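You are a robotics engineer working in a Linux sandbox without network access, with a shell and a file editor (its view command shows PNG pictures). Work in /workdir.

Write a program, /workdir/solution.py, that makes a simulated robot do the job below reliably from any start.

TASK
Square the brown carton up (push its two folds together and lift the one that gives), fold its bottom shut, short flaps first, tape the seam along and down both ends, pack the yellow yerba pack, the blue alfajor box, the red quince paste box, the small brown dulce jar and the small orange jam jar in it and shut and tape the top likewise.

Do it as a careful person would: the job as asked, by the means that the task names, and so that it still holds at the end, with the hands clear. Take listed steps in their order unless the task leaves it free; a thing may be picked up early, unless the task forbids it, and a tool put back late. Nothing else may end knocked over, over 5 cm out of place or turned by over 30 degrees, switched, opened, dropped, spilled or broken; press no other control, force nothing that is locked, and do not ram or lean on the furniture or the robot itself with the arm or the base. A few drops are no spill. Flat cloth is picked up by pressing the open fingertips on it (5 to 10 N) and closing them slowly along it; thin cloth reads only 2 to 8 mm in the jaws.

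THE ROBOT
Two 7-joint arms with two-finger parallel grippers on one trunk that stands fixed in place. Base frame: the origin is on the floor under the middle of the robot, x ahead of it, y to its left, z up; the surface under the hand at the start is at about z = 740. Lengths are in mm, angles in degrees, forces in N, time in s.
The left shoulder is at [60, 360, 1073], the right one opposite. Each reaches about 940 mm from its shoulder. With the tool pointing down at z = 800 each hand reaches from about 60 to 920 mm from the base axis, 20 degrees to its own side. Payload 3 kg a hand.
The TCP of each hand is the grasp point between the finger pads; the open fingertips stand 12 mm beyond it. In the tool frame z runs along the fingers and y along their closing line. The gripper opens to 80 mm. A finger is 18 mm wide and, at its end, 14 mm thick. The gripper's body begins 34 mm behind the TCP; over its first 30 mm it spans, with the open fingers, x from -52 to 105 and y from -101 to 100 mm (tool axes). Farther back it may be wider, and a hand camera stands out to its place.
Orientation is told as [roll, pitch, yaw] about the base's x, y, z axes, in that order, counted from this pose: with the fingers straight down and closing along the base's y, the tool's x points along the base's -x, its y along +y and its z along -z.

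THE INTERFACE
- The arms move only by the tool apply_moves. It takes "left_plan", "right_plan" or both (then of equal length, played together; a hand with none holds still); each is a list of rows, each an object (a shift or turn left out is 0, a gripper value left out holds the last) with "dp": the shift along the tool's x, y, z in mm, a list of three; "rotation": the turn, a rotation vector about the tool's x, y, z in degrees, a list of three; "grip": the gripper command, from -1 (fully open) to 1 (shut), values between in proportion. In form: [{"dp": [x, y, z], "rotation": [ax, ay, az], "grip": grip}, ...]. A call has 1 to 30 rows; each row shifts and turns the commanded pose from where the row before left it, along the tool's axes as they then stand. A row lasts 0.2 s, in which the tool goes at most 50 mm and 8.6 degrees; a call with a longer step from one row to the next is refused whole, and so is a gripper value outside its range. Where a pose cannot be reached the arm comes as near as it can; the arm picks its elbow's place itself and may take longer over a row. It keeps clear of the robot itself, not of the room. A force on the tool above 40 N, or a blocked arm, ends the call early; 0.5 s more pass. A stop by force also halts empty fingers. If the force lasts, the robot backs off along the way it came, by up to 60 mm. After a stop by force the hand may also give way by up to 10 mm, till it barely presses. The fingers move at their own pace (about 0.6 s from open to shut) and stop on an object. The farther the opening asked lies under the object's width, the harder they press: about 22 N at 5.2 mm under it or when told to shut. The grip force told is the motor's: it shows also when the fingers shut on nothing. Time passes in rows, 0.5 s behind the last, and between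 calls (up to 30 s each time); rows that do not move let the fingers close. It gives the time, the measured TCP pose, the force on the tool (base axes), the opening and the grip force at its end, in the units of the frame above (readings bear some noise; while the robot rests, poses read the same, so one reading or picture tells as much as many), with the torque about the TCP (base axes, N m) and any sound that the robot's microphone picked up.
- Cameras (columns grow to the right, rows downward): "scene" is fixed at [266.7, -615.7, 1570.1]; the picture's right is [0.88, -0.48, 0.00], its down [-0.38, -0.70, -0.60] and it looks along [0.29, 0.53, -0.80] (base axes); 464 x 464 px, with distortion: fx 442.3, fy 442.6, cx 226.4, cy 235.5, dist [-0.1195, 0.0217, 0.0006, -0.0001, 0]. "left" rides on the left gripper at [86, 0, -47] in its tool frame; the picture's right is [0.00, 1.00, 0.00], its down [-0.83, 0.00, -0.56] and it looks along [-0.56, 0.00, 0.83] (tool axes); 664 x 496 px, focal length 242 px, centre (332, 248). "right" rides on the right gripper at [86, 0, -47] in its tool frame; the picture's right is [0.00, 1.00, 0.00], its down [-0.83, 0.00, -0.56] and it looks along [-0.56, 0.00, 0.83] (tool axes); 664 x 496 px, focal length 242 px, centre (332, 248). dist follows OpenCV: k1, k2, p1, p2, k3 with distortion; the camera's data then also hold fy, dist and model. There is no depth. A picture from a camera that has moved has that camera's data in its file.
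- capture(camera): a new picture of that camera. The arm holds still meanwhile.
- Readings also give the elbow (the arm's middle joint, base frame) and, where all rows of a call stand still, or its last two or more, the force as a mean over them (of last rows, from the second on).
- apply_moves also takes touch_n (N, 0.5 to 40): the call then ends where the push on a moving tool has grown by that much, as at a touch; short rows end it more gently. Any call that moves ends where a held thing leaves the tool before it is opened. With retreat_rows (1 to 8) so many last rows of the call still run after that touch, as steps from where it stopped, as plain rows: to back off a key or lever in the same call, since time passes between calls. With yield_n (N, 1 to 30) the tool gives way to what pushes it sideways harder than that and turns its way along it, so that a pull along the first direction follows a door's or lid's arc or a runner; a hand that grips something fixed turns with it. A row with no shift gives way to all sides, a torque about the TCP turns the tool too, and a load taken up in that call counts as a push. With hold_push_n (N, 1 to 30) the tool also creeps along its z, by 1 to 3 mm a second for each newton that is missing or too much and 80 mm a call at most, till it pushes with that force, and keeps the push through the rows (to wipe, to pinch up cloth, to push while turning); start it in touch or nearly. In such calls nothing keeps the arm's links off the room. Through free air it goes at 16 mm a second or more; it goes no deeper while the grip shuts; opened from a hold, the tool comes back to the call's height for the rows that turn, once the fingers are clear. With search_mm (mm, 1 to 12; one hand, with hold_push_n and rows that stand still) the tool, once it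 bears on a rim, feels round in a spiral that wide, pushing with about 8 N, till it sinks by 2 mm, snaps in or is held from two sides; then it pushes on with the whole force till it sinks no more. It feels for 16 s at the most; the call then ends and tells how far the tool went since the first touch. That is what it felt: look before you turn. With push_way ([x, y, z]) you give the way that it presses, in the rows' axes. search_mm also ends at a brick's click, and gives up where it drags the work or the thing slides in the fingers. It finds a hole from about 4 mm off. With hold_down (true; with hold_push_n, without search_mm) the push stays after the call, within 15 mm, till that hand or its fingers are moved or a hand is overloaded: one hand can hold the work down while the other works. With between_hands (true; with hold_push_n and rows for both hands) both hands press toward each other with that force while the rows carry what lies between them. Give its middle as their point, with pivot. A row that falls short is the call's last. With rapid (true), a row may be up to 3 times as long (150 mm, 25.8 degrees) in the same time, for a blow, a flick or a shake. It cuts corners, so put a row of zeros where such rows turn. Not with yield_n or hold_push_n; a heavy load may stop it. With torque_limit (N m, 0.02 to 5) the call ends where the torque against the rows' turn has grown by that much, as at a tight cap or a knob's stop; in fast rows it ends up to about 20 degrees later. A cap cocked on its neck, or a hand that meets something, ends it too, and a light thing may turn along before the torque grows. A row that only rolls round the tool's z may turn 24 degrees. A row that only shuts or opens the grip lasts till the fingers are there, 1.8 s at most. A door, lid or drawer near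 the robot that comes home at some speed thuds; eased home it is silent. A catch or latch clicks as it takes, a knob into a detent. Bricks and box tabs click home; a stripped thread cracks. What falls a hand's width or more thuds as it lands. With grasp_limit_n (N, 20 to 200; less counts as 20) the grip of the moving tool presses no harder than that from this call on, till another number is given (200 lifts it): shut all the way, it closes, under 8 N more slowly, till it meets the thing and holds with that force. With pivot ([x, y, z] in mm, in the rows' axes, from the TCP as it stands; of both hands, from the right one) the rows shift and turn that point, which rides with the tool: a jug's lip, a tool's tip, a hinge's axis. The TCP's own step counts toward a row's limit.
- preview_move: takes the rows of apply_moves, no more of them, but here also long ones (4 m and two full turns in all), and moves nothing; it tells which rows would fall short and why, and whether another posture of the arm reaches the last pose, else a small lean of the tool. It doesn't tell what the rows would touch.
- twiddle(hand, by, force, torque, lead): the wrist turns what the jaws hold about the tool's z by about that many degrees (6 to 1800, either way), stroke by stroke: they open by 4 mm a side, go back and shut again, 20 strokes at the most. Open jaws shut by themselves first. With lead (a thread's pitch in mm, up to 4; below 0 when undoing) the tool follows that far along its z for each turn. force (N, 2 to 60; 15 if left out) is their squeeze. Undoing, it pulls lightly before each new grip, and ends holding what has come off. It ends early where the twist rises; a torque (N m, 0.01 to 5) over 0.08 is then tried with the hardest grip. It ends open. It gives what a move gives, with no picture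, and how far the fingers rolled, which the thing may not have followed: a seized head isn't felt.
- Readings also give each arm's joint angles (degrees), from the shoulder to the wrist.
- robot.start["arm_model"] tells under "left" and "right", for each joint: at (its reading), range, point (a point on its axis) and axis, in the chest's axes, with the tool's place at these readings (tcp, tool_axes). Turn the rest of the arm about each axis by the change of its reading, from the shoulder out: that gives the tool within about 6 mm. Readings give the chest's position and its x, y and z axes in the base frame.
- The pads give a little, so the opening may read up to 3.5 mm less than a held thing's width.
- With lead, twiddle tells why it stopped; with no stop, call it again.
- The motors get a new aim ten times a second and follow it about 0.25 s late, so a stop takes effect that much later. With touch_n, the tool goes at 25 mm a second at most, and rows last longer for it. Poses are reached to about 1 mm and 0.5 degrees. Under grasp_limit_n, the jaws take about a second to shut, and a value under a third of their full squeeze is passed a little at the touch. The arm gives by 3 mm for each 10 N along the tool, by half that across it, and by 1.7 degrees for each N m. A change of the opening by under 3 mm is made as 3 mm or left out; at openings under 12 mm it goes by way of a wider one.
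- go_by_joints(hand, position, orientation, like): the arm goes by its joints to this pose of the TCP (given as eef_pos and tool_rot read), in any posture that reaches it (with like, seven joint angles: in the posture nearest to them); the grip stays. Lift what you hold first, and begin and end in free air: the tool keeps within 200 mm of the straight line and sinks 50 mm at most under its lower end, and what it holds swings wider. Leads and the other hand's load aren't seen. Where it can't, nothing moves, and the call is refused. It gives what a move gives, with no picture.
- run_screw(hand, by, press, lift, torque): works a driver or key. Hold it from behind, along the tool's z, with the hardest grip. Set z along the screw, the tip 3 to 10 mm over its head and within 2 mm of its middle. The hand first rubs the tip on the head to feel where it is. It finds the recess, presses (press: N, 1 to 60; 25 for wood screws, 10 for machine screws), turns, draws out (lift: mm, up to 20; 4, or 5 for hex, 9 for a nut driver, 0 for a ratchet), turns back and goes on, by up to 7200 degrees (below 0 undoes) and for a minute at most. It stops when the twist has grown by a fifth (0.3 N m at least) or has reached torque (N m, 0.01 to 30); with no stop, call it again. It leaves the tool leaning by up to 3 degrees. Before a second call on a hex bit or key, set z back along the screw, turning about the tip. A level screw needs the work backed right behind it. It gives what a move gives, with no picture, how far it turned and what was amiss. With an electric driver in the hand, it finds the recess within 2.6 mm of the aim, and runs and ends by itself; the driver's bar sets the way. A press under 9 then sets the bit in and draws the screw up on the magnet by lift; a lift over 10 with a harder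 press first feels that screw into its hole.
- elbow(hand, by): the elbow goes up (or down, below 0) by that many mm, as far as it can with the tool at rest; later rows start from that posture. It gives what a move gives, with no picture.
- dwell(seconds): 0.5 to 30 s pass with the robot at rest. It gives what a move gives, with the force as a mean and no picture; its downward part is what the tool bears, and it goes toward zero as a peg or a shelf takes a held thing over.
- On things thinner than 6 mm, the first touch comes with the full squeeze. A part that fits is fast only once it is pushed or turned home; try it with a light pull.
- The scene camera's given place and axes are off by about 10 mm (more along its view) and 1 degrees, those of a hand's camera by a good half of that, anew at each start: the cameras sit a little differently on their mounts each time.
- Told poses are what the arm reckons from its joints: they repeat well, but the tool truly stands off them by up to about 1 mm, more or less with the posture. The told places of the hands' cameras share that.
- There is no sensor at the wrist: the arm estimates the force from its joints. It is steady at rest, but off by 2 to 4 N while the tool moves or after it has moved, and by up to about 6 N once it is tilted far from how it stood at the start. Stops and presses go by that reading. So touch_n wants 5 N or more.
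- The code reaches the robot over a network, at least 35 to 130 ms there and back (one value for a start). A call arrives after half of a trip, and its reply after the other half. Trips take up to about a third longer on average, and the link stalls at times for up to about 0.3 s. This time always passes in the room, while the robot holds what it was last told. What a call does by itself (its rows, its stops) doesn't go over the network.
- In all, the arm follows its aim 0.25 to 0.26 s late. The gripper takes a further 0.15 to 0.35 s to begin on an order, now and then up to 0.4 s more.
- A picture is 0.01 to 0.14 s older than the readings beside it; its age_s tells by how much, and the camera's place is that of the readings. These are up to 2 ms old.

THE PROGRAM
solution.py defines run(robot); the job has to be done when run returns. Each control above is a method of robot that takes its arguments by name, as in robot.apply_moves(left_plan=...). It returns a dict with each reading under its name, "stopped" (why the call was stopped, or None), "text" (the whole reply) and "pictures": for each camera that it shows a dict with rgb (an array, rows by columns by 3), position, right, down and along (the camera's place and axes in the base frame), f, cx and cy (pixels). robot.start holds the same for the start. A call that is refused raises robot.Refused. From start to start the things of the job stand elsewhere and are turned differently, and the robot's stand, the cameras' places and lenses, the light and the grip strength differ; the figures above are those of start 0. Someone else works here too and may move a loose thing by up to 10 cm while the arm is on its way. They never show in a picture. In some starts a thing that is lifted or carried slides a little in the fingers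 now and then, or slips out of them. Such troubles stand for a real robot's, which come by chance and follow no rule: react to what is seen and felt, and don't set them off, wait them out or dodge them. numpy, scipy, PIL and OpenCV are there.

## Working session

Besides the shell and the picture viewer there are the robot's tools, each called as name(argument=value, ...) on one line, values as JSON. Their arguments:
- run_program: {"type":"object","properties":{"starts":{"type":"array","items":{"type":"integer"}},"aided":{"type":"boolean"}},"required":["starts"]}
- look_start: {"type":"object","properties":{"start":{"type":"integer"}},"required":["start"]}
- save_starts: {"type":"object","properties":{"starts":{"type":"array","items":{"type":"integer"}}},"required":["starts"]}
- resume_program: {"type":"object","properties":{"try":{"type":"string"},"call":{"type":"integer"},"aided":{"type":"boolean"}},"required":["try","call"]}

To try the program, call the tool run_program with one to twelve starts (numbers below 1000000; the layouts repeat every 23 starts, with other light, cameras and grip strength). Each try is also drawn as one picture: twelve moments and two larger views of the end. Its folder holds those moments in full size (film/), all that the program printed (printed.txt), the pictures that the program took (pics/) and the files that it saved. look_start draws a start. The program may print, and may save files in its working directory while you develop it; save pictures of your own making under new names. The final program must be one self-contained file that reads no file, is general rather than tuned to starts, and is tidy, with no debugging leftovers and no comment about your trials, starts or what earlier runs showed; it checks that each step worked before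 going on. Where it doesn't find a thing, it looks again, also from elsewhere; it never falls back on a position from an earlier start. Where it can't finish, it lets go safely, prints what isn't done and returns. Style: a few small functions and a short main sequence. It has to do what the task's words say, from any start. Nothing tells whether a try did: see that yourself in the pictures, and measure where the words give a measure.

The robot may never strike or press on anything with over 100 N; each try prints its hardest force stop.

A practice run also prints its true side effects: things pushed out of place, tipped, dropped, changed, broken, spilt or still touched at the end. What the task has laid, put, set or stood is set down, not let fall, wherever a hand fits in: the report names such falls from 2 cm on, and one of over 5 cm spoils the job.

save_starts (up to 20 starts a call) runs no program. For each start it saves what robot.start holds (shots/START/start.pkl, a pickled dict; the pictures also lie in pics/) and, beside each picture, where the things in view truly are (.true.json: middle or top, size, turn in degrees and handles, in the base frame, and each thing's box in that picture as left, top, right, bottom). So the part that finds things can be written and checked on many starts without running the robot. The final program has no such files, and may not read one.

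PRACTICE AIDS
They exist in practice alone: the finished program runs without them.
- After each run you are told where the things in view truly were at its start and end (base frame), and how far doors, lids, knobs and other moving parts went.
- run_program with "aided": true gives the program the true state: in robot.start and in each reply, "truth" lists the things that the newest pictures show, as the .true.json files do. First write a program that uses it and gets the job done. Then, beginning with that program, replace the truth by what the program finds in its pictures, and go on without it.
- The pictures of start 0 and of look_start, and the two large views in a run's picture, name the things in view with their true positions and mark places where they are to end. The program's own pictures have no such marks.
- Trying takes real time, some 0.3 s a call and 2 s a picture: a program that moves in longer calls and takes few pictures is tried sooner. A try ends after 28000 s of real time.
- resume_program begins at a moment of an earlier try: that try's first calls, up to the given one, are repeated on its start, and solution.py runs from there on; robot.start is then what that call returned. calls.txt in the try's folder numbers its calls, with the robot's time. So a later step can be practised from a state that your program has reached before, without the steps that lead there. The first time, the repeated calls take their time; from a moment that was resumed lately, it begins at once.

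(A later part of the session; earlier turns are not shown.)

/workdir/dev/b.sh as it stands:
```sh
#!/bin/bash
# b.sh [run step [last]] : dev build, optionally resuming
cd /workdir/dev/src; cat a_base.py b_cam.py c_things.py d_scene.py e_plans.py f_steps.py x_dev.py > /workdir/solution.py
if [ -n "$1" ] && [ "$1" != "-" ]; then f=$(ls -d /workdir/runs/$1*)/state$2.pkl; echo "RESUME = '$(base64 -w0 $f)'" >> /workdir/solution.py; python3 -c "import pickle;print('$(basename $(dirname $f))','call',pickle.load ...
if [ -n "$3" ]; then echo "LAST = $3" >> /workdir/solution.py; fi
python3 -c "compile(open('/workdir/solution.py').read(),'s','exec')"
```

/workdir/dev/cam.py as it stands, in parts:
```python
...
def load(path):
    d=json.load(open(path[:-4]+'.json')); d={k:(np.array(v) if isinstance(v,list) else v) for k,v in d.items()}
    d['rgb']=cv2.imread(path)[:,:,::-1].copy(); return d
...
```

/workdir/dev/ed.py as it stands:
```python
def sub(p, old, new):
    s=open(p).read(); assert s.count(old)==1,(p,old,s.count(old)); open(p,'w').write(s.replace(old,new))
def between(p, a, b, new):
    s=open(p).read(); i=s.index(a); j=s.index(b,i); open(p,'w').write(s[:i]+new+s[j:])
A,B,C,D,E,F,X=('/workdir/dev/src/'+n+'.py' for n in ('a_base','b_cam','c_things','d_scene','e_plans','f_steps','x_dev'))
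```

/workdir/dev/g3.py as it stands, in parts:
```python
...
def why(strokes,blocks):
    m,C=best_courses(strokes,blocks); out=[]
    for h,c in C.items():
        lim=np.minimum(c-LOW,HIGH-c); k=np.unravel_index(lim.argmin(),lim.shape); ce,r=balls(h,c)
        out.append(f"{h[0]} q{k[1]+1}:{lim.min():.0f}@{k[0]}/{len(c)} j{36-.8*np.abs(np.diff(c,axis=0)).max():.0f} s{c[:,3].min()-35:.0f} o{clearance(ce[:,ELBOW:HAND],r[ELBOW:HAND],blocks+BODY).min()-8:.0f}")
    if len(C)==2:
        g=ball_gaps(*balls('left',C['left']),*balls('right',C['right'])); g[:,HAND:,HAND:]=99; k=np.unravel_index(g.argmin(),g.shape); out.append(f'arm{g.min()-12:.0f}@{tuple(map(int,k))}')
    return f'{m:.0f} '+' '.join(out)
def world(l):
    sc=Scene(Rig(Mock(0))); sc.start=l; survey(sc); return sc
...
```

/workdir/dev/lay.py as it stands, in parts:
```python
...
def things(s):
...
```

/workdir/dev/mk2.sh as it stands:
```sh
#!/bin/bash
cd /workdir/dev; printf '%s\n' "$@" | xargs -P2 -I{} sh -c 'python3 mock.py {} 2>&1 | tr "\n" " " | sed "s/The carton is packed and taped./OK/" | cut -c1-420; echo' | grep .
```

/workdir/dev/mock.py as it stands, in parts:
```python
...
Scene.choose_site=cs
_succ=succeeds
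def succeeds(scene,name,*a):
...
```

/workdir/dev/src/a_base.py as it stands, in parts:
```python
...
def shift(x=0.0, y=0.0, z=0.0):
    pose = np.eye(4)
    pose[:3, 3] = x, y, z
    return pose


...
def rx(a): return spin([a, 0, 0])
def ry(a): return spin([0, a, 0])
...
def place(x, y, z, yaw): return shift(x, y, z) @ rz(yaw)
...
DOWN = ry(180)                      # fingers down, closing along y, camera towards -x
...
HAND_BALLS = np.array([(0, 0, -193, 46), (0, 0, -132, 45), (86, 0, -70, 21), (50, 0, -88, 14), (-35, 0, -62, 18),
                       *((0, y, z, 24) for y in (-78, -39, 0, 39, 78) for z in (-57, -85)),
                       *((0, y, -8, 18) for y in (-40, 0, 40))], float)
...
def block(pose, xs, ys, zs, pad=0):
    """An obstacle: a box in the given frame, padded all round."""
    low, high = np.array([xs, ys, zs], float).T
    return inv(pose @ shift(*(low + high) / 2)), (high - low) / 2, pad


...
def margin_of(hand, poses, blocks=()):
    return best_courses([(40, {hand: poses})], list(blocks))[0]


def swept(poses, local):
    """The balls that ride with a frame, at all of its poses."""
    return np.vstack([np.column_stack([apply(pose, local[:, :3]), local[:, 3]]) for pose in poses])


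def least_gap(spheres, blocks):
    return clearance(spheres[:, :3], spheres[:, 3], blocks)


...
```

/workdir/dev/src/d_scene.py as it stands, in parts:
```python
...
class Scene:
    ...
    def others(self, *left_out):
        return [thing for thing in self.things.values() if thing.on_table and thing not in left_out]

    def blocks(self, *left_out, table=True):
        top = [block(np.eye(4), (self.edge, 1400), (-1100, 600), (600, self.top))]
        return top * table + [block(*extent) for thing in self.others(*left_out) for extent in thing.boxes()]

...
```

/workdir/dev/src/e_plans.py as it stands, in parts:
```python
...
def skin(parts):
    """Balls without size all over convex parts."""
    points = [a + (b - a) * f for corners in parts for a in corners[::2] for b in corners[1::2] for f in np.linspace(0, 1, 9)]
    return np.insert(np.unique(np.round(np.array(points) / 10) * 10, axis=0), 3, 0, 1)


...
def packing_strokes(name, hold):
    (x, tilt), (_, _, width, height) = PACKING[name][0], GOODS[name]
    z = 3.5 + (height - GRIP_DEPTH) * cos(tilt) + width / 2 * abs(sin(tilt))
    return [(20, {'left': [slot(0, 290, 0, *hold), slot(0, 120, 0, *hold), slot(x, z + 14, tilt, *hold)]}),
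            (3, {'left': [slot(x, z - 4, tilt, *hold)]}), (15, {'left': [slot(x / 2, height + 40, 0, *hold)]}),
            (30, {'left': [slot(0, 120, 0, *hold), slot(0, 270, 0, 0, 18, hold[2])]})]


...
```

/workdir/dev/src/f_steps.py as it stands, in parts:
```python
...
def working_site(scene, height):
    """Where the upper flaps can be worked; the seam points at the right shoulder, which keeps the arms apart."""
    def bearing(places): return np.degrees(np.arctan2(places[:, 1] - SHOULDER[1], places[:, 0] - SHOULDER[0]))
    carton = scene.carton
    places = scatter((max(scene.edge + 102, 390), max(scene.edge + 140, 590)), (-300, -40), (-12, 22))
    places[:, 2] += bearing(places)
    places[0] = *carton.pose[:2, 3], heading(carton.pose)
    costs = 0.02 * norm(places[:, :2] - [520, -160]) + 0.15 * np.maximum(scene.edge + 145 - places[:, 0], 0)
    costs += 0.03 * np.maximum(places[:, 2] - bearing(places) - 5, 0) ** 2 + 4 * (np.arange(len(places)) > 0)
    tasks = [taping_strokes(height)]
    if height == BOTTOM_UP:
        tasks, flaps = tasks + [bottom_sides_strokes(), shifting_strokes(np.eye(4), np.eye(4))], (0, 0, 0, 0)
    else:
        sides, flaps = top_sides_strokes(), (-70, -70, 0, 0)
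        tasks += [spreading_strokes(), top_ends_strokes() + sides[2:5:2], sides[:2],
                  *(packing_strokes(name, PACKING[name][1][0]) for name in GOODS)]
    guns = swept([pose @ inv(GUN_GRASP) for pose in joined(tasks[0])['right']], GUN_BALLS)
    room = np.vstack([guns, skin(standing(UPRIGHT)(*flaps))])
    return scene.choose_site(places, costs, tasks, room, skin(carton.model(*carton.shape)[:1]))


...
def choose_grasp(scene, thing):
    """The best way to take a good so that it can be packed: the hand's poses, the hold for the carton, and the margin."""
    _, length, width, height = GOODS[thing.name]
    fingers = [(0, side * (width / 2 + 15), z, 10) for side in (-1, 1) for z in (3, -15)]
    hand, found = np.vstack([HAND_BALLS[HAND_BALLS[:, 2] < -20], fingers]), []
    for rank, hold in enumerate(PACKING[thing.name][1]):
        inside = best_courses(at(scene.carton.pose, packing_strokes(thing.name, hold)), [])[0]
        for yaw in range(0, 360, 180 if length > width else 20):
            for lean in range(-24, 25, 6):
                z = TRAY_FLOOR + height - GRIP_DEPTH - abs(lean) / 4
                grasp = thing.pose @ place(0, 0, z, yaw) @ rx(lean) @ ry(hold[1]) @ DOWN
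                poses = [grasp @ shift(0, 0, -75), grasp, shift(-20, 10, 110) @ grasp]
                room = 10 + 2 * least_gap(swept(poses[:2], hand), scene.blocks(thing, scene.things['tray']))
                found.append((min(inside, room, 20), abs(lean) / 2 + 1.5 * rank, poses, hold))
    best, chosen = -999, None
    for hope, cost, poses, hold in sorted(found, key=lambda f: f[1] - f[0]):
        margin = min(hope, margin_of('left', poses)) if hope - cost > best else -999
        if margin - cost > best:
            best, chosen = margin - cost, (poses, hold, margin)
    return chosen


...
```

```bash
cd /workdir/dev; export OMP_NUM_THREADS=1; cat > g5.py <<'E'
from g3 import *
for l in (18,):
    sc=world(l); th=sc.things['quince box']
    for n in ('yerba pack','alfajor box','jam jar','dulce jar'): sc.things[n].on_table=False
    width,height=32,45
    hand = np.vstack([HAND_BALLS[HAND_BALLS[:, 2] < -20], [(0, side * (width / 2 + 15), z, 10) for side in (-1, 1) for z in (3, -15)]])
    for yaw in (0,180):
      for pitch in (12,25,35):
        row=[]
        for lean in (18,24,30,36):
            lean*=1 if yaw==0 else -1
            p=-pitch if yaw==0 else pitch
            grasp = th.pose @ place(0, 0, TRAY_FLOOR + height - GRIP_DEPTH - abs(lean) / 4, yaw) @ rx(lean) @ ry(p) @ DOWN
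            poses = [grasp @ shift(0, 0, -75), grasp, shift(-20, 10, 110) @ grasp]
            row.append(f"{margin_of('left',poses):4.0f}/{least_gap(swept(poses[:2], hand), sc.blocks(th, sc.things['tray'])):3.0f} [{why([(40,{'left':poses})],[])}]")
        print(yaw,f'{p:3}',*row)
E
python3 g5.py 2>&1 | tail -8; python3 - <<'E'
import json,glob
for s in (18,):
    for f in sorted(glob.glob(f'/workdir/shots/{s}/pics/*.true.json'))[:1]:
        for t in json.load(open(f)) if isinstance(json.load(open(f)),list) else json.load(open(f)).get('things',[]): 
            if 'carton' not in t['name']: print({k:t[k] for k in t if k in('name','centre','size','yaw')})
E
```

```text
0 -12 -1068/ 18 [-1068 l q2:6@2/6 j15 s5 o135]  -69/ 14 [-69 l q2:17@3/6 j18 s1 o143]   12/  9 [12 l q2:21@3/6 j22 s12 o145]   16/  5 [16 l q2:22@3/6 j23 s17 o145]
0 -25  -70/ 18 [-70 l q4:-13@5/6 j11 s-42 o116]    2/ 14 [2 l q2:18@3/6 j21 s7 o143]   14/ 10 [14 l q2:20@3/6 j23 s14 o144]   15/  6 [15 l q2:21@3/6 j23 s16 o145]
0 -35  -76/ 19 [-76 l q4:-14@5/6 j12 s-43 o113]   -8/ 14 [-8 l q2:16@3/6 j21 s5 o141]   12/ 10 [12 l q2:18@3/6 j23 s12 o143]   14/  4 [14 l q2:20@3/6 j23 s14 o144]
180  12 -1068/ 18 [-1068 l q2:6@2/6 j15 s5 o135]  -69/ 14 [-69 l q7:12@0/6 j18 s1 o143]   12/  9 [12 l q7:12@0/6 j22 s12 o145]   16/  5 [16 l q7:16@3/6 j23 s17 o145]
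180  25  -70/ 18 [-70 l q4:-13@5/6 j11 s-42 o116]    2/ 14 [2 l q2:18@3/6 j21 s7 o143]   14/ 10 [14 l q2:20@3/6 j23 s14 o144]   15/  6 [15 l q2:21@3/6 j23 s16 o145]
180  35  -76/ 19 [-76 l q4:-14@5/6 j12 s-43 o113]   -8/ 14 [-8 l q2:16@3/6 j21 s5 o141]   12/ 10 [12 l q2:18@3/6 j23 s12 o143]   14/  4 [14 l q2:20@3/6 j23 s14 o144]
{'name': 'yellow yerba pack', 'centre': [733.0, 24.0, 775.0], 'size': [115.0, 55.0, 60.0], 'yaw': 90.0}
{'name': 'blue alfajor box', 'centre': [641.0, 24.0, 771.0], 'size': [110.0, 52.0, 52.0], 'yaw': 90.0}
{'name': 'red quince paste box', 'centre': [868.0, 23.0, 767.0], 'size': [75.0, 32.0, 45.0], 'yaw': 90.0}
{'name': 'small brown dulce jar', 'centre': [808.0, -28.0, 779.0], 'size': [51.0, 51.0, 68.0], 'yaw': 90.0}
{'name': 'small orange jam jar', 'centre': [808.0, 76.0, 779.0], 'size': [51.0, 51.0, 68.0], 'yaw': 90.0}
{'name': 'green parts tray', 'centre': [746.0, 24.0, 746.0], 'size': [200.0, 300.0, 13.0], 'yaw': 90.0}
```

```bash
cd /workdir/dev; export OMP_NUM_THREADS=1; python3 - <<'E'
from ed import *
sub(F,'for lean in range(-24, 25, 6)','for lean in range(-30, 31, 6)')
sub(F,'''                  *(packing_strokes(name, PACKING[name][1][0]) for name in GOODS)]
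''','''                  *(packing_strokes(name, PACKING[name][1][0]) for name in GOODS)]
        grasps = [block(thing.pose, (-35, 35), (-108, 108), (0, 300)) for thing in scene.others() if thing.name in list(GOODS)[:3]]
        walls = skin([box((-126, 126), (-128, 128), [100])])
        costs -= [min(least_gap(swept([place(x, y, TABLE, yaw)], walls), grasps), 0) / 2 for x, y, yaw in places]
''')
sub('mock.py','''_succ=succeeds''','''_cg=choose_grasp
def choose_grasp(sc,th):
    r=_cg(sc,th); l=np.degrees(np.arcsin(r[0][1][2,1]))
    if (r[2]<15 or abs(l)>7) and getattr(sc,'said',0)!=(th.name,round(r[2])): print(f' [{th.name[:3]} {r[2]:.0f} l{l:.0f}]',end=''); sc.said=(th.name,round(r[2]))
    return r
_succ=succeeds''')
E
sed -i 's/cut -c1-420/sed -E "s\/ [0-9]+s  \/ \/g" | cut -c1-420/' mk2.sh; cat mk2.sh; timeout 570 ./mk2.sh 18 10 16 2 1 7 3 14
```

```text
#!/bin/bash
cd /workdir/dev; printf '%s\n' "$@" | xargs -P2 -I{} sh -c 'python3 mock.py {} 2>&1 | tr "\n" " " | sed "s/The carton is packed and taped./OK/" | sed -E "s/ [0-9]+s  / /g" | cut -c1-420; echo' | grep .
10 346  (464 -219 -0) g33 m[20,31] (464 -219 -0) g33 m[20,31] (607 -247 80) g35 m[18,28] (548 -224 30) g43 m[20,30,29] (492 -222 12) g30 m[23] (541 -235 34) g53 m[20,29,15,32,26] 10sOK {} 35s 
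18 396  (538 -265 9) g31 m[26,27] (538 -265 9) g31 m[26,27] (500 -254 99) g35 m[23,22] (558 -229 27) g28 m[15,30,31] (541 -231 16) g31 m[20] (558 -229 27) g28 m[18,29,16,32,22] 8s [qui -16 l-30] [qui 12 l-30]OK {} 37s 
2 348  (528 -216 -4) g30 m[26,31] (528 -216 -4) g30 m[26,31] (544 -255 71) g37 m[19,21] (557 -184 30) g47 m[18,30,27] (538 -196 17) g34 m[22] (582 -198 27) g52 m[18,29,19,32,25] 8s [alf 20 l-12]OK {} 34s 
16 448  (521 -284 2) g27 m[26,31] (521 -284 2) g27 m[26,31] (594 -258 72) g14 m[13,23] (557 -237 27) g16 m[10,30,31] (551 -254 19) g19 m[15] (559 -246 31) g20 m[12,29,17,32,14] 16s [jam 14 l0]OK {} 54s 
7 446  (576 -252 -1) g36 m[27,24] (576 -252 -1) g36 m[27,24] (616 -251 75) g26 m[13,28] (571 -199 27) g37 m[17,30,30] (582 -211 20) g34 m[20] (570 -218 27) g51 m[18,29,19,32,22] 14sOK {} 49s 
3 400  (630 -238 -19) g15 m[16,31] (630 -238 -19) g15 m[16,31] (551 -256 85) g32 m[27,26] (559 -229 27) g27 m[14,30,31] (595 -255 -8) g8 m[4] (559 -229 27) g27 m[18,29,16,32,22] 10sOK {} 41s 
14 350  (513 -260 -29) g22 m[14,17] (513 -260 -29) g22 m[14,17] (523 -210 76) g34 m[26,19] (558 -184 30) g53 m[18,30,27] (599 -237 -8) g13 m[20] (582 -198 27) g48 m[18,29,19,32,25] 11sOK {} 41s 
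1 496  (672 -174 -17) g31 m[22,29] (672 -174 -17) g31 m[22,29] (632 -195 80) g36 m[18,28] (598 -166 21) g142 m[7,30,31] (641 -166 11) g33 m[20] (601 -176 21) g110 m[12,30,15,32,19] 93s [qui 5 l12] [qui 20 l-24]OK {} 198s 
```

```bash
cd /workdir/dev; ./b.sh
```

```text
(no output)
```

run_program(starts=[17,9,14,15,16,3,18,19,20,21,22,10], aided=true)

```text
start 17: the program ran to its end; ended at 1378 s after 995 calls; force stops 0; side effects: parcel gun is still touched; picture: runs/076_start17/film.png
truly, at the start (base frame, mm): brown carton middle [474.0, -175.0, 742.0], turned -94.0 degrees; yellow yerba pack middle [486.0, 148.0, 775.0], turned 109.0 degrees; brown carton inside top [429.0, -172.0, 823.0], turned -94.0 degrees; blue alfajor box middle [399.0, 118.0, 771.0], turned 109.0 degrees; red quince paste box middle [614.0, 192.0, 767.0], turned 109.0 degrees; small brown dulce jar middle [574.0, 123.0, 779.0], turned 109.0 degrees; small orange jam jar middle [540.0, 222.0, 779.0], turned 109.0 degrees; carton leaflet middle [724.0, -236.0, 873.0], turned -89.0 degrees; brown carton front top flap middle [565.0, -181.0, 742.0], turned to 0.0 degrees (shut 90.0, open 0.0); brown carton left top flap middle [564.0, -141.0, 748.0], turned to 0.0 degrees (shut 90.0, open 0.0); brown carton back top flap middle [555.0, -340.0, 751.0], turned to 0.0 degrees (shut 90.0, open 0.0); brown carton left wall middle [477.0, -135.0, 748.0], turned to 2.0 degrees (shut 90.0, open 0.0); brown carton back wall middle [464.0, -335.0, 751.0], turned to 178.0 degrees (shut 90.0, open 0.0); brown carton left bottom flap middle [389.0, -129.0, 748.0], turned to 0.0 degrees (shut 90.0, open 0.0); brown carton front bottom flap middle [383.0, -169.0,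 742.0], turned to 0.0 degrees (shut 90.0, open 0.0); brown carton back bottom flap middle [372.0, -329.0, 751.0], turned to 0.0 degrees (shut 90.0, open 0.0)
truly, at the end (base frame, mm): brown carton middle [398.0, -80.0, 792.0], turned 49.0 degrees; red tape gun middle [453.0, -552.0, 989.0], turned -10.0 degrees; brown carton right top flap middle [513.0, -72.0, 839.0], turned to 90.0 degrees (shut 90.0, open 0.0); brown carton front top flap middle [428.0, -107.0, 843.0], turned to 90.3 degrees (shut 90.0, open 0.0); green parts tray middle [499.0, 152.0, 746.0], turned 109.0 degrees; brown carton right wall middle [540.0, -42.0, 792.0], turned to 89.6 degrees (shut 90.0, open 0.0); brown carton left wall middle [380.0, -225.0, 792.0], turned to 89.6 degrees (shut 90.0, open 0.0); brown carton left top flap middle [406.0, -194.0, 839.0], turned to 90.0 degrees (shut 90.0, open 0.0); brown carton back top flap middle [491.0, -160.0, 843.0], turned to 90.2 degrees (shut 90.0, open 0.0); brown carton back wall middle [522.0, -187.0, 792.0], turned to 90.4 degrees (shut 90.0, open 0.0)
truly, parts that move: brown carton front top flap turns from 90 (shut) to 0 (open) degrees: 0 at the start, -65.2 to 90.3 on the way, 90.3 at the end; brown carton left top flap turns from 90 (shut) to 0 (open) degrees: 0 at the start, -0.7 to 100 on the way, 90 at the end; brown carton back top flap turns from 90 (shut) to 0 (open) degrees: 0 at the start, -66.6 to 90.2 on the way, 90.2 at the end; brown carton left wall turns from 90 (shut) to 0 (open) degrees: 2 at the start, 2 to 133.9 on the way, 89.6 at the end; brown carton back wall turns from 90 (shut) to 0 (open) degrees: 178 at the start, 46.1 to 178 on the way, 90.4 at the end; brown carton left bottom flap turns from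 90 (shut) to 0 (open) degrees: 0 at the start, 0 to 161.5 on the way, 89.7 at the end; brown carton front bottom flap turns from 90 (shut) to 0 (open) degrees: 0 at the start, -0.2 to 90.3 on the way, 90 at the end; brown carton back bottom flap turns from 90 (shut) to 0 (open) degrees: 0 at the start, 0 to 90.2 on the way, 90 at the end
Trying to set it straight: the carton has not followed the hands.
Trying to tape the top: the right arm finds no free way.
Letting go: the right arm finds no free way.
Trying to tape the top: the tape gun is not to be found.
Letting go: the right arm finds no free way.
Trying to tape the top: the tape gun is not to be found.
Letting go: the right arm finds no free way.
Trying to tape the top: the tape gun is not to be found.
Letting go: the right arm finds no free way.
failed at tape the top 992 Trouble('gave up')

start 9: the program ran to its end; ended at 1045 s after 663 calls; force stops 0; side effects: none; picture: runs/076_start9/film.png
truly, at the start (base frame, mm): brown carton middle [413.0, -165.0, 742.0], turned -79.0 degrees; yellow yerba pack middle [558.0, 169.0, 775.0], turned 101.0 degrees; brown carton inside top [370.0, -174.0, 823.0], turned -79.0 degrees; blue alfajor box middle [468.0, 151.0, 771.0], turned 101.0 degrees; red quince paste box middle [690.0, 196.0, 767.0], turned 101.0 degrees; small brown dulce jar middle [642.0, 133.0, 779.0], turned 101.0 degrees; small orange jam jar middle [621.0, 235.0, 779.0], turned 101.0 degrees; brown carton back top flap middle [532.0, -306.0, 751.0], turned to 0.0 degrees (shut 90.0, open 0.0); carton leaflet middle [721.0, -226.0, 873.0], turned -84.0 degrees; brown carton right top flap middle [536.0, -346.0, 745.0], turned to -0.0 degrees (shut 90.0, open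 0.0); brown carton back wall middle [443.0, -323.0, 751.0], turned to 178.0 degrees (shut 90.0, open 0.0); green parts tray middle [571.0, 172.0, 746.0], turned 101.0 degrees; brown carton right wall middle [450.0, -362.0, 745.0], turned to 2.0 degrees (shut 90.0, open 0.0); brown carton front top flap middle [503.0, -149.0, 742.0], turned to 0.0 degrees (shut 90.0, open 0.0); brown carton left top flap middle [492.0, -110.0, 748.0], turned to 0.0 degrees (shut 90.0, open 0.0); brown carton back bottom flap middle [353.0, -339.0, 751.0], turned to 0.0 degrees (shut 90.0, open 0.0)
truly, at the end (base frame, mm): brown carton middle [393.0, -84.0, 792.0], turned 48.0 degrees; brown carton right top flap middle [509.0, -78.0, 839.0], turned to 90.0 degrees (shut 90.0, open 0.0); brown carton left top flap middle [400.0, -198.0, 839.0], turned to 90.0 degrees (shut 90.0, open 0.0); brown carton right wall middle [536.0, -48.0, 792.0], turned to 89.3 degrees (shut 90.0, open 0.0); brown carton left wall middle [373.0, -229.0, 792.0], turned to 89.3 degrees (shut 90.0, open 0.0); brown carton front top flap middle [423.0, -111.0, 843.0], turned to 90.3 degrees (shut 90.0, open 0.0); brown carton back top flap middle [486.0, -165.0, 843.0], turned to 90.2 degrees (shut 90.0, open 0.0); green parts tray middle [571.0, 172.0, 746.0], turned 101.0 degrees; brown carton back wall middle [516.0, -192.0, 792.0], turned to 90.7 degrees (shut 90.0, open 0.0); red tape gun middle [424.0, -579.0, 769.0], turned 15.0 degrees; carton leaflet middle [721.0, -226.0, 873.0], turned -84.0 degrees
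truly, parts that move: brown carton back top flap turns from 90 (shut) to 0 (open) degrees: 0 at the start, -66.6 to 90.2 on the way, 90.2 at the end; brown carton right top flap turns from 90 (shut) to 0 (open) degrees: -0 at the start, -0 to 90 on the way, 90 at the end; brown carton back wall turns from 90 (shut) to 0 (open) degrees: 178 at the start, 45.9 to 178 on the way, 90.7 at the end; brown carton right wall turns from 90 (shut) to 0 (open) degrees: 2 at the start, 2 to 134.1 on the way, 89.3 at the end; brown carton front top flap turns from 90 (shut) to 0 (open) degrees: 0 at the start, -65.2 to 90.3 on the way, 90.3 at the end; brown carton left top flap turns from 90 (shut) to 0 (open) degrees: 0 at the start, -0.5 to 100.1 on the way, 90 at the end; brown carton back bottom flap turns from 90 (shut) to 0 (open) degrees: 0 at the start, 0 to 90.3 on the way, 90 at the end; brown carton left wall turns from 90 (shut) to 0 (open) degrees: 2 at the start, 2 to 134.1 on the way, 89.3 at the end
all done 663 1388

start 14: the program ran to its end; ended at 1150 s after 849 calls; force stops 0; side effects: none; picture: runs/076_start14/film.png
truly, at the start (base frame, mm): brown carton middle [587.0, -199.0, 742.0], turned -96.0 degrees; yellow yerba pack middle [553.0, 86.0, 775.0], turned -77.0 degrees; brown carton inside top [542.0, -195.0, 823.0], turned -96.0 degrees; blue alfajor box middle [643.0, 107.0, 771.0], turned -77.0 degrees; red quince paste box middle [421.0, 56.0, 767.0], turned -77.0 degrees; small brown dulce jar middle [468.0, 120.0, 779.0], turned -77.0 degrees; small orange jam jar middle [491.0, 19.0, 779.0], turned -77.0 degrees; brown carton back bottom flap middle [479.0, -349.0, 751.0], turned to 0.0 degrees (shut 90.0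, open 0.0); brown carton back wall middle [570.0, -358.0, 751.0], turned to 178.0 degrees (shut 90.0, open 0.0); green parts tray middle [540.0, 83.0, 746.0], turned -77.0 degrees; brown carton back top flap middle [661.0, -368.0, 751.0], turned to 0.0 degrees (shut 90.0, open 0.0); brown carton front bottom flap middle [496.0, -190.0, 742.0], turned to 0.0 degrees (shut 90.0, open 0.0); brown carton left bottom flap middle [504.0, -151.0, 748.0], turned to 0.0 degrees (shut 90.0, open 0.0); brown carton left wall middle [591.0, -159.0, 748.0], turned to 2.0 degrees (shut 90.0, open 0.0); brown carton front top flap middle [677.0, -209.0, 742.0], turned to 0.0 degrees (shut 90.0, open 0.0); red tape gun middle [550.0, -625.0, 769.0], turned 19.0 degrees
truly, at the end (base frame, mm): brown carton middle [534.0, -139.0, 792.0], turned 29.0 degrees; blue alfajor box middle [654.0, -167.0, 773.0], turned 115.0 degrees; small brown dulce jar middle [596.0, -223.0, 777.0], turned 15.0 degrees; small orange jam jar middle [572.0, -176.0, 777.0], turned -3.0 degrees; brown carton left top flap middle [503.0, -249.0, 841.0], turned to 86.9 degrees (shut 90.0, open 0.0); brown carton back top flap middle [600.0, -254.0, 869.0], turned to 50.1 degrees (shut 90.0, open 0.0); brown carton front top flap middle [547.0, -162.0, 873.0], turned to 41.8 degrees (shut 90.0, open 0.0); brown carton left wall middle [468.0, -269.0, 792.0], turned to 89.4 degrees (shut 90.0, open 0.0); brown carton right top flap middle [646.0, -171.0, 841.0], turned to 87.5 degrees (shut 90.0, open 0.0); brown carton back wall middle [615.0, -281.0, 792.0], turned to 90.6 degrees (shut 90.0, open 0.0); green parts tray middle [540.0, 83.0, 746.0], turned -77.0 degrees; brown carton back bottom flap middle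 [595.0, -246.0, 742.0], turned to 90.0 degrees (shut 90.0, open 0.0); brown carton right bottom flap middle [646.0, -171.0, 745.0], turned to 89.7 degrees (shut 90.0, open 0.0)
truly, parts that move: brown carton back bottom flap turns from 90 (shut) to 0 (open) degrees: 0 at the start, 0 to 90.1 on the way, 90 at the end; brown carton back wall turns from 90 (shut) to 0 (open) degrees: 178 at the start, 46.1 to 178 on the way, 90.6 at the end; brown carton back top flap turns from 90 (shut) to 0 (open) degrees: 0 at the start, -66.3 to 88.2 on the way, 50.1 at the end; brown carton front bottom flap turns from 90 (shut) to 0 (open) degrees: 0 at the start, -0.1 to 90.1 on the way, 90 at the end; brown carton left bottom flap turns from 90 (shut) to 0 (open) degrees: 0 at the start, 0 to 161.9 on the way, 89.7 at the end; brown carton left wall turns from 90 (shut) to 0 (open) degrees: 2 at the start, 2 to 133.9 on the way, 89.4 at the end; brown carton front top flap turns from 90 (shut) to 0 (open) degrees: 0 at the start, -64.1 to 87.9 on the way, 41.8 at the end; brown carton left top flap turns from 90 (shut) to 0 (open) degrees: 0 at the start, -0.3 to 98.9 on the way, 86.9 at the end
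Trying to tape the top: stopped (right hand): the held thing left the tool; the commanded pose is now the measured one.
Trying to tape the top: the tape gun is not to be found.
Trying to tape the top: the tape gun is not to be found.
Trying to tape the top: the tape gun is not to be found.
failed at tape the top 846 Trouble('gave up')

start 15: the program ran to its end; ended at 1041 s after 674 calls; force stops 0; side effects: none; picture: runs/076_start15/film.png
truly, at the start (base frame, mm): brown carton middle [577.0, -167.0, 742.0], turned -92.0 degrees; yellow yerba pack middle [550.0, 122.0, 775.0], turned 83.0 degrees; brown carton inside top [532.0, -165.0, 823.0], turned -92.0 degrees; blue alfajor box middle [459.0, 133.0, 771.0], turned 83.0 degrees; red quince paste box middle [684.0, 106.0, 767.0], turned 83.0 degrees; small brown dulce jar middle [618.0, 61.0, 779.0], turned 83.0 degrees; small orange jam jar middle [631.0, 165.0, 779.0], turned 83.0 degrees; brown carton back wall middle [572.0, -327.0, 751.0], turned to 178.0 degrees (shut 90.0, open 0.0); brown carton back top flap middle [663.0, -329.0, 751.0], turned to 0.0 degrees (shut 90.0, open 0.0); brown carton left wall middle [578.0, -127.0, 748.0], turned to 2.0 degrees (shut 90.0, open 0.0); brown carton front top flap middle [668.0, -169.0, 742.0], turned to 0.0 degrees (shut 90.0, open 0.0); brown carton left top flap middle [665.0, -129.0, 748.0], turned to 0.0 degrees (shut 90.0, open 0.0); brown carton back bottom flap middle [481.0, -324.0, 751.0], turned to 0.0 degrees (shut 90.0, open 0.0); brown carton front bottom flap middle [485.0, -164.0, 742.0], turned to 0.0 degrees (shut 90.0, open 0.0); brown carton left bottom flap middle [490.0, -124.0, 748.0], turned to 0.0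 degrees (shut 90.0, open 0.0); carton leaflet middle [865.0, -348.0, 873.0], turned -100.0 degrees
truly, at the end (base frame, mm): brown carton middle [490.0, -87.0, 792.0], turned 40.0 degrees; brown carton right top flap middle [606.0, -98.0, 839.0], turned to 89.8 degrees (shut 90.0, open 0.0); brown carton left top flap middle [480.0, -201.0, 839.0], turned to 89.8 degrees (shut 90.0, open 0.0); brown carton right wall middle [637.0, -72.0, 792.0], turned to 88.9 degrees (shut 90.0, open 0.0); brown carton left wall middle [449.0, -227.0, 792.0], turned to 88.9 degrees (shut 90.0, open 0.0); brown carton front top flap middle [516.0, -119.0, 843.0], turned to 90.1 degrees (shut 90.0, open 0.0); brown carton back top flap middle [571.0, -180.0, 843.0], turned to 90.0 degrees (shut 90.0, open 0.0); green parts tray middle [563.0, 121.0, 746.0], turned 83.0 degrees; brown carton back wall middle [596.0, -212.0, 792.0], turned to 91.1 degrees (shut 90.0, open 0.0); red tape gun middle [539.0, -604.0, 769.0], turned -16.0 degrees
truly, parts that move: brown carton back wall turns from 90 (shut) to 0 (open) degrees: 178 at the start, 45.8 to 178 on the way, 91.1 at the end; brown carton back top flap turns from 90 (shut) to 0 (open) degrees: 0 at the start, -66.5 to 90 on the way, 90 at the end; brown carton left wall turns from 90 (shut) to 0 (open) degrees: 2 at the start, 2 to 134.2 on the way, 88.9 at the end; brown carton front top flap turns from 90 (shut) to 0 (open) degrees: 0 at the start, -64.3 to 90.1 on the way, 90.1 at the end; brown carton left top flap turns from 90 (shut) to 0 (open) degrees: 0 at the start, 0 to 99.2 on the way, 89.8 at the end; brown carton back bottom flap turns from 90 (shut) to 0 (open) degrees: 0 at the start, 0 to 90.2 on the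 way, 90 at the end; brown carton front bottom flap turns from 90 (shut) to 0 (open) degrees: 0 at the start, -0.1 to 90.3 on the way, 90 at the end; brown carton left bottom flap turns from 90 (shut) to 0 (open) degrees: 0 at the start, 0 to 163.7 on the way, 89.7 at the end
all done 674 1420

start 16: the program ran to its end; ended at 451 s after 310 calls; force stops 0; side effects: none; picture: runs/076_start16/film.png
truly, at the start (base frame, mm): brown carton middle [663.0, -274.0, 742.0], turned -64.0 degrees; yellow yerba pack middle [664.0, 43.0, 775.0], turned 180.0 degrees; brown carton inside top [623.0, -293.0, 823.0], turned -64.0 degrees; blue alfajor box middle [664.0, -49.0, 771.0], turned 180.0 degrees; red quince paste box middle [664.0, 178.0, 767.0], turned 180.0 degrees; small brown dulce jar middle [716.0, 118.0, 779.0], turned 180.0 degrees; small orange jam jar middle [612.0, 118.0, 779.0], turned 180.0 degrees; green parts tray middle [664.0, 56.0, 746.0], turned 180.0 degrees; brown carton left bottom flap middle [567.0, -276.0, 748.0], turned to 0.0 degrees (shut 90.0, open 0.0); brown carton front bottom flap middle [581.0, -314.0, 742.0], turned to 0.0 degrees (shut 90.0, open 0.0); brown carton left wall middle [646.0, -238.0, 748.0], turned to 2.0 degrees (shut 90.0, open 0.0); brown carton back bottom flap middle [651.0, -458.0, 751.0], turned to 0.0 degrees (shut 90.0, open 0.0); brown carton left top flap middle [724.0, -200.0, 748.0], turned to 0.0 degrees (shut 90.0, open 0.0); brown carton back wall middle [733.0, -418.0, 751.0], turned to 178.0 degrees (shut 90.0, open 0.0); brown carton front top flap middle [745.0, -234.0, 742.0], turned to 0.0 degrees (shut 90.0, open 0.0); brown carton back top flap middle [815.0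, -378.0, 751.0], turned to 0.0 degrees (shut 90.0, open 0.0)
truly, at the end (base frame, mm): brown carton middle [520.0, -165.0, 871.0], turned -154.0 degrees; yellow yerba pack middle [664.0, 43.0, 775.0], turned 180.0 degrees; brown carton inside top [556.0, -239.0, 916.0], turned -154.0 degrees; blue alfajor box middle [664.0, -49.0, 771.0], turned 180.0 degrees; red quince paste box middle [664.0, 178.0, 767.0], turned 180.0 degrees; small brown dulce jar middle [716.0, 118.0, 779.0], turned 180.0 degrees; small orange jam jar middle [612.0, 118.0, 779.0], turned 180.0 degrees; red tape gun middle [676.0, -649.0, 769.0], turned 9.0 degrees; brown carton front bottom flap middle [532.0, -190.0, 952.0], turned to 43.1 degrees (shut 90.0, open 0.0); brown carton left bottom flap middle [629.0, -203.0, 921.0], turned to 86.8 degrees (shut 90.0, open 0.0); brown carton left wall middle [665.0, -185.0, 871.0], turned to 89.7 degrees (shut 90.0, open 0.0); brown carton back bottom flap middle [579.0, -287.0, 952.0], turned to 43.1 degrees (shut 90.0, open 0.0); brown carton right bottom flap middle [483.0, -275.0, 921.0], turned to 86.8 degrees (shut 90.0, open 0.0); brown carton left top flap middle [665.0, -185.0, 784.0], turned to 0.0 degrees (shut 90.0, open 0.0); green parts tray middle [664.0, 56.0, 746.0], turned 180.0 degrees; brown carton back wall middle [592.0, -312.0, 871.0], turned to 90.3 degrees (shut 90.0, open 0.0)
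truly, parts that move: brown carton left bottom flap turns from 90 (shut) to 0 (open) degrees: 0 at the start, 0 to 159.4 on the way, 86.8 at the end; brown carton front bottom flap turns from 90 (shut) to 0 (open) degrees: 0 at the start, -0.3 to 87.6 on the way, 43.1 at the end; brown carton left wall turns from 90 (shut) to 0 (open) degrees: 2 at the start, 2 to 134.2 on the way, 89.7 at the end; brown carton back bottom flap turns from 90 (shut) to 0 (open) degrees: 0 at the start, 0 to 87.6 on the way, 43.1 at the end; brown carton left top flap turns from 90 (shut) to 0 (open) degrees: 0 at the start, 0 to 0 on the way, 0 at the end; brown carton back wall turns from 90 (shut) to 0 (open) degrees: 178 at the start, 45.8 to 178 on the way, 90.3 at the end; brown carton front top flap turns from 90 (shut) to 0 (open) degrees: 0 at the start, 0 to 1 on the way, 1 at the end; brown carton back top flap turns from 90 (shut) to 0 (open) degrees: 0 at the start, -0.3 to 0.8 on the way, 0.4 at the end
Trying to tape the bottom: a place is out of reach.
Trying to tape the bottom: a place is out of reach.
Trying to tape the bottom: a place is out of reach.
Trying to tape the bottom: a place is out of reach.
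failed at tape the bottom 307 Trouble('gave up')

start 3: the program ran to its end; ended at 604 s after 420 calls; force stops 0; side effects: none; picture: runs/076_start3/film.png
truly, at the start (base frame, mm): brown carton middle [610.0, -235.0, 742.0], turned -90.0 degrees; yellow yerba pack middle [567.0, 80.0, 775.0], turned 158.0 degrees; brown carton inside top [565.0, -235.0, 823.0], turned -90.0 degrees; blue alfajor box middle [533.0, -5.0, 771.0], turned 158.0 degrees; red quince paste box middle [618.0, 205.0, 767.0], turned 158.0 degrees; small brown dulce jar middle [643.0, 130.0, 779.0], turned 158.0 degrees; small orange jam jar middle [547.0, 169.0, 779.0], turned 158.0 degrees; brown carton front bottom flap middle [519.0, -235.0, 742.0], turned to 0.0 degrees (shut 90.0, open 0.0); brown carton left bottom flap middle [523.0, -195.0, 748.0], turned to 0.0 degrees (shut 90.0, open 0.0); green parts tray middle [572.0, 92.0, 746.0], turned 158.0 degrees; brown carton back bottom flap middle [519.0, -395.0, 751.0], turned to 0.0 degrees (shut 90.0, open 0.0); brown carton left wall middle [610.0, -195.0, 748.0], turned to 2.0 degrees (shut 90.0, open 0.0); brown carton back wall middle [610.0, -395.0, 751.0], turned to 178.0 degrees (shut 90.0, open 0.0); brown carton left top flap middle [697.0, -195.0, 748.0], turned to 0.0 degrees (shut 90.0, open 0.0); brown carton front top flap middle [701.0, -235.0, 742.0], turned to 0.0 degrees (shut 90.0, open 0.0); brown carton back top flap middle [701.0, -395.0, 751.0], turned to 0.0 degrees (shut 90.0, open 0.0)
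truly, at the end (base frame, mm): brown carton middle [569.0, -168.0, 871.0], turned 172.0 degrees; yellow yerba pack middle [567.0, 80.0, 775.0], turned 158.0 degrees; brown carton inside top [557.0, -249.0, 916.0], turned 172.0 degrees; blue alfajor box middle [533.0, -5.0, 771.0], turned 158.0 degrees; red quince paste box middle [618.0, 205.0, 767.0], turned 158.0 degrees; small brown dulce jar middle [643.0, 130.0, 779.0], turned 158.0 degrees; small orange jam jar middle [547.0, 169.0, 779.0], turned 158.0 degrees; brown carton back bottom flap middle [548.0, -290.0, 922.0], turned to 90.2 degrees (shut 90.0, open 0.0); brown carton back wall middle [542.0, -330.0, 871.0], turned to 91.1 degrees (shut 90.0, open 0.0); brown carton front bottom flap middle [563.0, -208.0, 922.0], turned to 90.2 degrees (shut 90.0, open 0.0); brown carton left bottom flap middle [636.0, -260.0, 918.0], turned to 89.9 degrees (shut 90.0, open 0.0); brown carton right bottom flap middle [475.0, -238.0, 918.0], turned to 89.9 degrees (shut 90.0, open 0.0); brown carton left wall middle [676.0, -267.0, 871.0], turned to 88.9 degrees (shut 90.0, open 0.0); brown carton right wall middle [435.0, -232.0, 871.0], turned to 88.9 degrees (shut 90.0, open 0.0); brown carton back top flap middle [542.0, -329.0, 780.0], turned to 1.0 degrees (shut 90.0, open 0.0); brown carton front top flap middle [568.0, -169.0, 780.0], turned to 0.9 degrees (shut 90.0, open 0.0)
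truly, parts that move: brown carton front bottom flap turns from 90 (shut) to 0 (open) degrees: 0 at the start, 0 to 90.3 on the way, 90.2 at the end; brown carton left bottom flap turns from 90 (shut) to 0 (open) degrees: 0 at the start, 0 to 162.9 on the way, 89.9 at the end; brown carton back bottom flap turns from 90 (shut) to 0 (open) degrees: 0 at the start, 0 to 90.2 on the way, 90.2 at the end; brown carton left wall turns from 90 (shut) to 0 (open) degrees: 2 at the start, 2 to 134.3 on the way, 88.9 at the end; brown carton back wall turns from 90 (shut) to 0 (open) degrees: 178 at the start, 45.7 to 178 on the way, 91.1 at the end; brown carton left top flap turns from 90 (shut) to 0 (open) degrees: 0 at the start, 0 to 0 on the way, 0 at the end; brown carton front top flap turns from 90 (shut) to 0 (open) degrees: 0 at the start, 0 to 1.4 on the way, 0.9 at the end; brown carton back top flap turns from 90 (shut) to 0 (open) degrees: 0 at the start, -0.1 to 1.7 on the way, 1 at the end
Trying to set it straight: the carton has not followed the hands.
Trying to set it straight: the carton has not followed the hands.
Trying to set it straight: the carton has not followed the hands.
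Trying to set it straight: the carton has not followed the hands.
failed at set it straight 417 Trouble('gave up')

start 18: the program ran to its end; ended at 403 s after 281 calls; force stops 0; side effects: none; picture: runs/076_start18/film.png
truly, at the start (base frame, mm): brown carton middle [564.0, -245.0, 742.0], turned -81.0 degrees; yellow yerba pack middle [733.0, 24.0, 775.0], turned 90.0 degrees; brown carton inside top [519.0, -252.0, 823.0], turned -81.0 degrees; blue alfajor box middle [641.0, 24.0, 771.0], turned 90.0 degrees; red quince paste box middle [868.0, 23.0, 767.0], turned 90.0 degrees; small brown dulce jar middle [808.0, -28.0, 779.0], turned 90.0 degrees; small orange jam jar middle [808.0, 76.0, 779.0], turned 90.0 degrees; green parts tray middle [746.0, 24.0, 746.0], turned 90.0 degrees; brown carton left bottom flap middle [471.0, -219.0, 748.0], turned to 0.0 degrees (shut 90.0, open 0.0); brown carton front bottom flap middle [473.0, -259.0, 742.0], turned to 0.0 degrees (shut 90.0, open 0.0); brown carton left wall middle [557.0, -205.0, 748.0], turned to 2.0 degrees (shut 90.0, open 0.0); brown carton back bottom flap middle [498.0, -417.0, 751.0], turned to 0.0 degrees (shut 90.0, open 0.0); brown carton back wall middle [588.0, -403.0, 751.0], turned to 178.0 degrees (shut 90.0, open 0.0); brown carton left top flap middle [644.0, -192.0, 748.0], turned to 0.0 degrees (shut 90.0, open 0.0); brown carton front top flap middle [654.0, -231.0, 742.0], turned to 0.0 degrees (shut 90.0, open 0.0); brown carton back top flap middle [678.0, -389.0, 751.0], turned to 0.0 degrees (shut 90.0, open 0.0)
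truly, at the end (base frame, mm): brown carton middle [416.0, -267.0, 871.0], turned -80.0 degrees; yellow yerba pack middle [733.0, 24.0, 775.0], turned 90.0 degrees; brown carton inside top [497.0, -253.0, 916.0], turned -80.0 degrees; blue alfajor box middle [641.0, 24.0, 771.0], turned 90.0 degrees; red quince paste box middle [868.0, 23.0, 767.0], turned 90.0 degrees; small brown dulce jar middle [808.0, -28.0, 779.0], turned 90.0 degrees; small orange jam jar middle [808.0, 76.0, 779.0], turned 90.0 degrees; brown carton front bottom flap middle [416.0, -267.0, 963.0], turned to 0.1 degrees (shut 90.0, open 0.0); brown carton back bottom flap middle [578.0, -241.0, 963.0], turned to 0.0 degrees (shut 90.0, open 0.0); brown carton left bottom flap middle [483.0, -174.0, 914.0], turned to 95.7 degrees (shut 90.0, open 0.0); brown carton right bottom flap middle [512.0, -334.0, 914.0], turned to 95.5 degrees (shut 90.0, open 0.0); brown carton left wall middle [476.0, -134.0, 871.0], turned to 89.1 degrees (shut 90.0, open 0.0); brown carton right wall middle [519.0, -374.0, 871.0], turned to 89.1 degrees (shut 90.0, open 0.0); brown carton back wall middle [578.0, -241.0, 871.0], turned to 90.9 degrees (shut 90.0, open 0.0); brown carton left top flap middle [476.0, -134.0, 784.0], turned to 0.0 degrees (shut 90.0, open 0.0); brown carton right top flap middle [518.0, -374.0, 784.0], turned to -0.0 degrees (shut 90.0, open 0.0)
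truly, parts that move: brown carton left bottom flap turns from 90 (shut) to 0 (open) degrees: 0 at the start, 0 to 165 on the way, 95.7 at the end; brown carton front bottom flap turns from 90 (shut) to 0 (open) degrees: 0 at the start, 0 to 0.1 on the way, 0.1 at the end; brown carton left wall turns from 90 (shut) to 0 (open) degrees: 2 at the start, 2 to 134.2 on the way, 89.1 at the end; brown carton back bottom flap turns from 90 (shut) to 0 (open) degrees: 0 at the start, 0 to 0 on the way, 0 at the end; brown carton back wall turns from 90 (shut) to 0 (open) degrees: 178 at the start, 45.8 to 178 on the way, 90.9 at the end; brown carton left top flap turns from 90 (shut) to 0 (open) degrees: 0 at the start, 0 to 0 on the way, 0 at the end; brown carton front top flap turns from 90 (shut) to 0 (open) degrees: 0 at the start, 0 to 0.7 on the way, 0.7 at the end; brown carton back top flap turns from 90 (shut) to 0 (open) degrees: 0 at the start, -0.4 to 0.9 on the way, 0.9 at the end
Trying to fold the short bottom flaps: a short bottom flap has not stayed down.
Trying to fold the short bottom flaps: a short bottom flap has not stayed down.
Trying to fold the short bottom flaps: a short bottom flap has not stayed down.
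Trying to fold the short bottom flaps: a short bottom flap has not stayed down.
failed at fold the short bottom flaps 278 Trouble('gave up')

start 19: the program ran to its end; ended at 954 s after 626 calls; force stops 0; side effects: none; picture: runs/076_start19/film.png
truly, at the start (base frame, mm): brown carton middle [651.0, -203.0, 742.0], turned -90.0 degrees; yellow yerba pack middle [669.0, 169.0, 775.0], turned 13.0 degrees; brown carton inside top [606.0, -203.0, 823.0], turned -90.0 degrees; blue alfajor box middle [648.0, 258.0, 771.0], turned 13.0 degrees; red quince paste box middle [700.0, 37.0, 767.0], turned 13.0 degrees; small brown dulce jar middle [636.0, 83.0, 779.0], turned 13.0 degrees; small orange jam jar middle [737.0, 108.0, 779.0], turned 13.0 degrees; green parts tray middle [672.0, 156.0, 746.0], turned 13.0 degrees; brown carton front bottom flap middle [560.0, -204.0, 742.0], turned to 0.0 degrees (shut 90.0, open 0.0); brown carton back bottom flap middle [561.0, -363.0, 751.0], turned to 0.0 degrees (shut 90.0, open 0.0); brown carton left bottom flap middle [563.0, -163.0, 748.0], turned to 0.0 degrees (shut 90.0, open 0.0); brown carton back wall middle [652.0, -363.0, 751.0], turned to 178.0 degrees (shut 90.0, open 0.0); brown carton left wall middle [651.0, -163.0, 748.0], turned to 2.0 degrees (shut 90.0, open 0.0); brown carton front top flap middle [742.0, -202.0, 742.0], turned to 0.0 degrees (shut 90.0, open 0.0); brown carton left top flap middle [738.0, -162.0, 748.0], turned to 0.0 degrees (shut 90.0, open 0.0); brown carton back top flap middle [744.0, -362.0, 751.0], turned to 0.0 degrees (shut 90.0, open 0.0)
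truly, at the end (base frame, mm): brown carton middle [536.0, -122.0, 792.0], turned 29.0 degrees; brown carton right top flap middle [648.0, -153.0, 839.0], turned to 89.7 degrees (shut 90.0, open 0.0); brown carton left top flap middle [506.0, -233.0, 839.0], turned to 89.7 degrees (shut 90.0, open 0.0); brown carton front top flap middle [556.0, -158.0, 843.0], turned to 90.0 degrees (shut 90.0, open 0.0); brown carton back top flap middle [598.0, -229.0, 843.0], turned to 90.0 degrees (shut 90.0, open 0.0); brown carton right wall middle [683.0, -133.0, 792.0], turned to 89.5 degrees (shut 90.0, open 0.0); brown carton left wall middle [471.0, -253.0, 792.0], turned to 89.5 degrees (shut 90.0, open 0.0); brown carton back wall middle [618.0, -264.0, 792.0], turned to 90.5 degrees (shut 90.0, open 0.0); green parts tray middle [672.0, 156.0, 746.0], turned 13.0 degrees; red tape gun middle [631.0, -585.0, 769.0], turned 1.0 degrees
truly, parts that move: brown carton front bottom flap turns from 90 (shut) to 0 (open) degrees: 0 at the start, -0.1 to 90.3 on the way, 90 at the end; brown carton back bottom flap turns from 90 (shut) to 0 (open) degrees: 0 at the start, 0 to 90.2 on the way, 90 at the end; brown carton left bottom flap turns from 90 (shut) to 0 (open) degrees: 0 at the start, 0 to 163.8 on the way, 89.7 at the end; brown carton back wall turns from 90 (shut) to 0 (open) degrees: 178 at the start, 45.9 to 178 on the way, 90.5 at the end; brown carton left wall turns from 90 (shut) to 0 (open) degrees: 2 at the start, 2 to 134.1 on the way, 89.5 at the end; brown carton front top flap turns from 90 (shut) to 0 (open) degrees: 0 at the start, -65.1 to 90 on the way, 90 at the end; brown carton left top flap turns from 90 (shut) to 0 (open) degrees: 0 at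 the start, 0 to 97.9 on the way, 89.7 at the end; brown carton back top flap turns from 90 (shut) to 0 (open) degrees: 0 at the start, -66.3 to 90 on the way, 90 at the end
all done 626 1305

start 20: the program ran to its end; ended at 1049 s after 661 calls; force stops 0; side effects: none; picture: runs/076_start20/film.png
truly, at the start (base frame, mm): brown carton middle [617.0, -158.0, 742.0], turned -88.0 degrees; yellow yerba pack middle [669.0, 172.0, 775.0], turned 56.0 degrees; brown carton inside top [572.0, -160.0, 823.0], turned -88.0 degrees; blue alfajor box middle [592.0, 224.0, 771.0], turned 56.0 degrees; red quince paste box middle [780.0, 97.0, 767.0], turned 56.0 degrees; small brown dulce jar middle [702.0, 87.0, 779.0], turned 56.0 degrees; small orange jam jar middle [760.0, 173.0, 779.0], turned 56.0 degrees; brown carton front bottom flap middle [525.0, -162.0, 742.0], turned to 0.0 degrees (shut 90.0, open 0.0); brown carton left bottom flap middle [527.0, -122.0, 748.0], turned to 0.0 degrees (shut 90.0, open 0.0); brown carton back bottom flap middle [532.0, -322.0, 751.0], turned to 0.0 degrees (shut 90.0, open 0.0); brown carton left wall middle [615.0, -118.0, 748.0], turned to 2.0 degrees (shut 90.0, open 0.0); brown carton back wall middle [623.0, -318.0, 751.0], turned to 178.0 degrees (shut 90.0, open 0.0); brown carton left top flap middle [702.0, -114.0, 748.0], turned to 0.0 degrees (shut 90.0, open 0.0); brown carton front top flap middle [708.0, -154.0, 742.0], turned to 0.0 degrees (shut 90.0, open 0.0); brown carton back top flap middle [715.0, -314.0, 751.0], turned to 0.0 degrees (shut 90.0, open 0.0); green parts tray middle [679.0, 165.0, 746.0], turned 56.0 degrees
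truly, at the end (base frame, mm): brown carton middle [490.0, -71.0, 792.0], turned 37.0 degrees; brown carton right top flap middle [606.0, -88.0, 839.0], turned to 90.0 degrees (shut 90.0, open 0.0); brown carton left top flap middle [475.0, -184.0, 839.0], turned to 90.0 degrees (shut 90.0, open 0.0); brown carton front top flap middle [515.0, -104.0, 843.0], turned to 90.3 degrees (shut 90.0, open 0.0); brown carton right wall middle [638.0, -63.0, 792.0], turned to 89.1 degrees (shut 90.0, open 0.0); brown carton back top flap middle [566.0, -168.0, 843.0], turned to 90.2 degrees (shut 90.0, open 0.0); brown carton left wall middle [443.0, -209.0, 792.0], turned to 89.1 degrees (shut 90.0, open 0.0); green parts tray middle [679.0, 165.0, 746.0], turned 56.0 degrees; brown carton back wall middle [590.0, -201.0, 792.0], turned to 90.9 degrees (shut 90.0, open 0.0); red tape gun middle [608.0, -538.0, 769.0], turned 12.0 degrees
truly, parts that move: brown carton front bottom flap turns from 90 (shut) to 0 (open) degrees: 0 at the start, 0 to 90.3 on the way, 90 at the end; brown carton left bottom flap turns from 90 (shut) to 0 (open) degrees: 0 at the start, 0 to 163.4 on the way, 89.7 at the end; brown carton back bottom flap turns from 90 (shut) to 0 (open) degrees: 0 at the start, 0 to 90.2 on the way, 90 at the end; brown carton left wall turns from 90 (shut) to 0 (open) degrees: 2 at the start, 2 to 134 on the way, 89.1 at the end; brown carton back wall turns from 90 (shut) to 0 (open) degrees: 178 at the start, 46 to 178 on the way, 90.9 at the end; brown carton left top flap turns from 90 (shut) to 0 (open) degrees: 0 at the start, -0.1 to 100.4 on the way, 90 at the end; brown carton front top flap turns from 90 (shut) to 0 (open) degrees: 0 at the start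, -65.4 to 90.3 on the way, 90.3 at the end; brown carton back top flap turns from 90 (shut) to 0 (open) degrees: 0 at the start, -66.2 to 90.2 on the way, 90.2 at the end
all done 661 1423

start 21: the program ran to its end; ended at 609 s after 407 calls; force stops 0; side effects: none; picture: runs/076_start21/film.png
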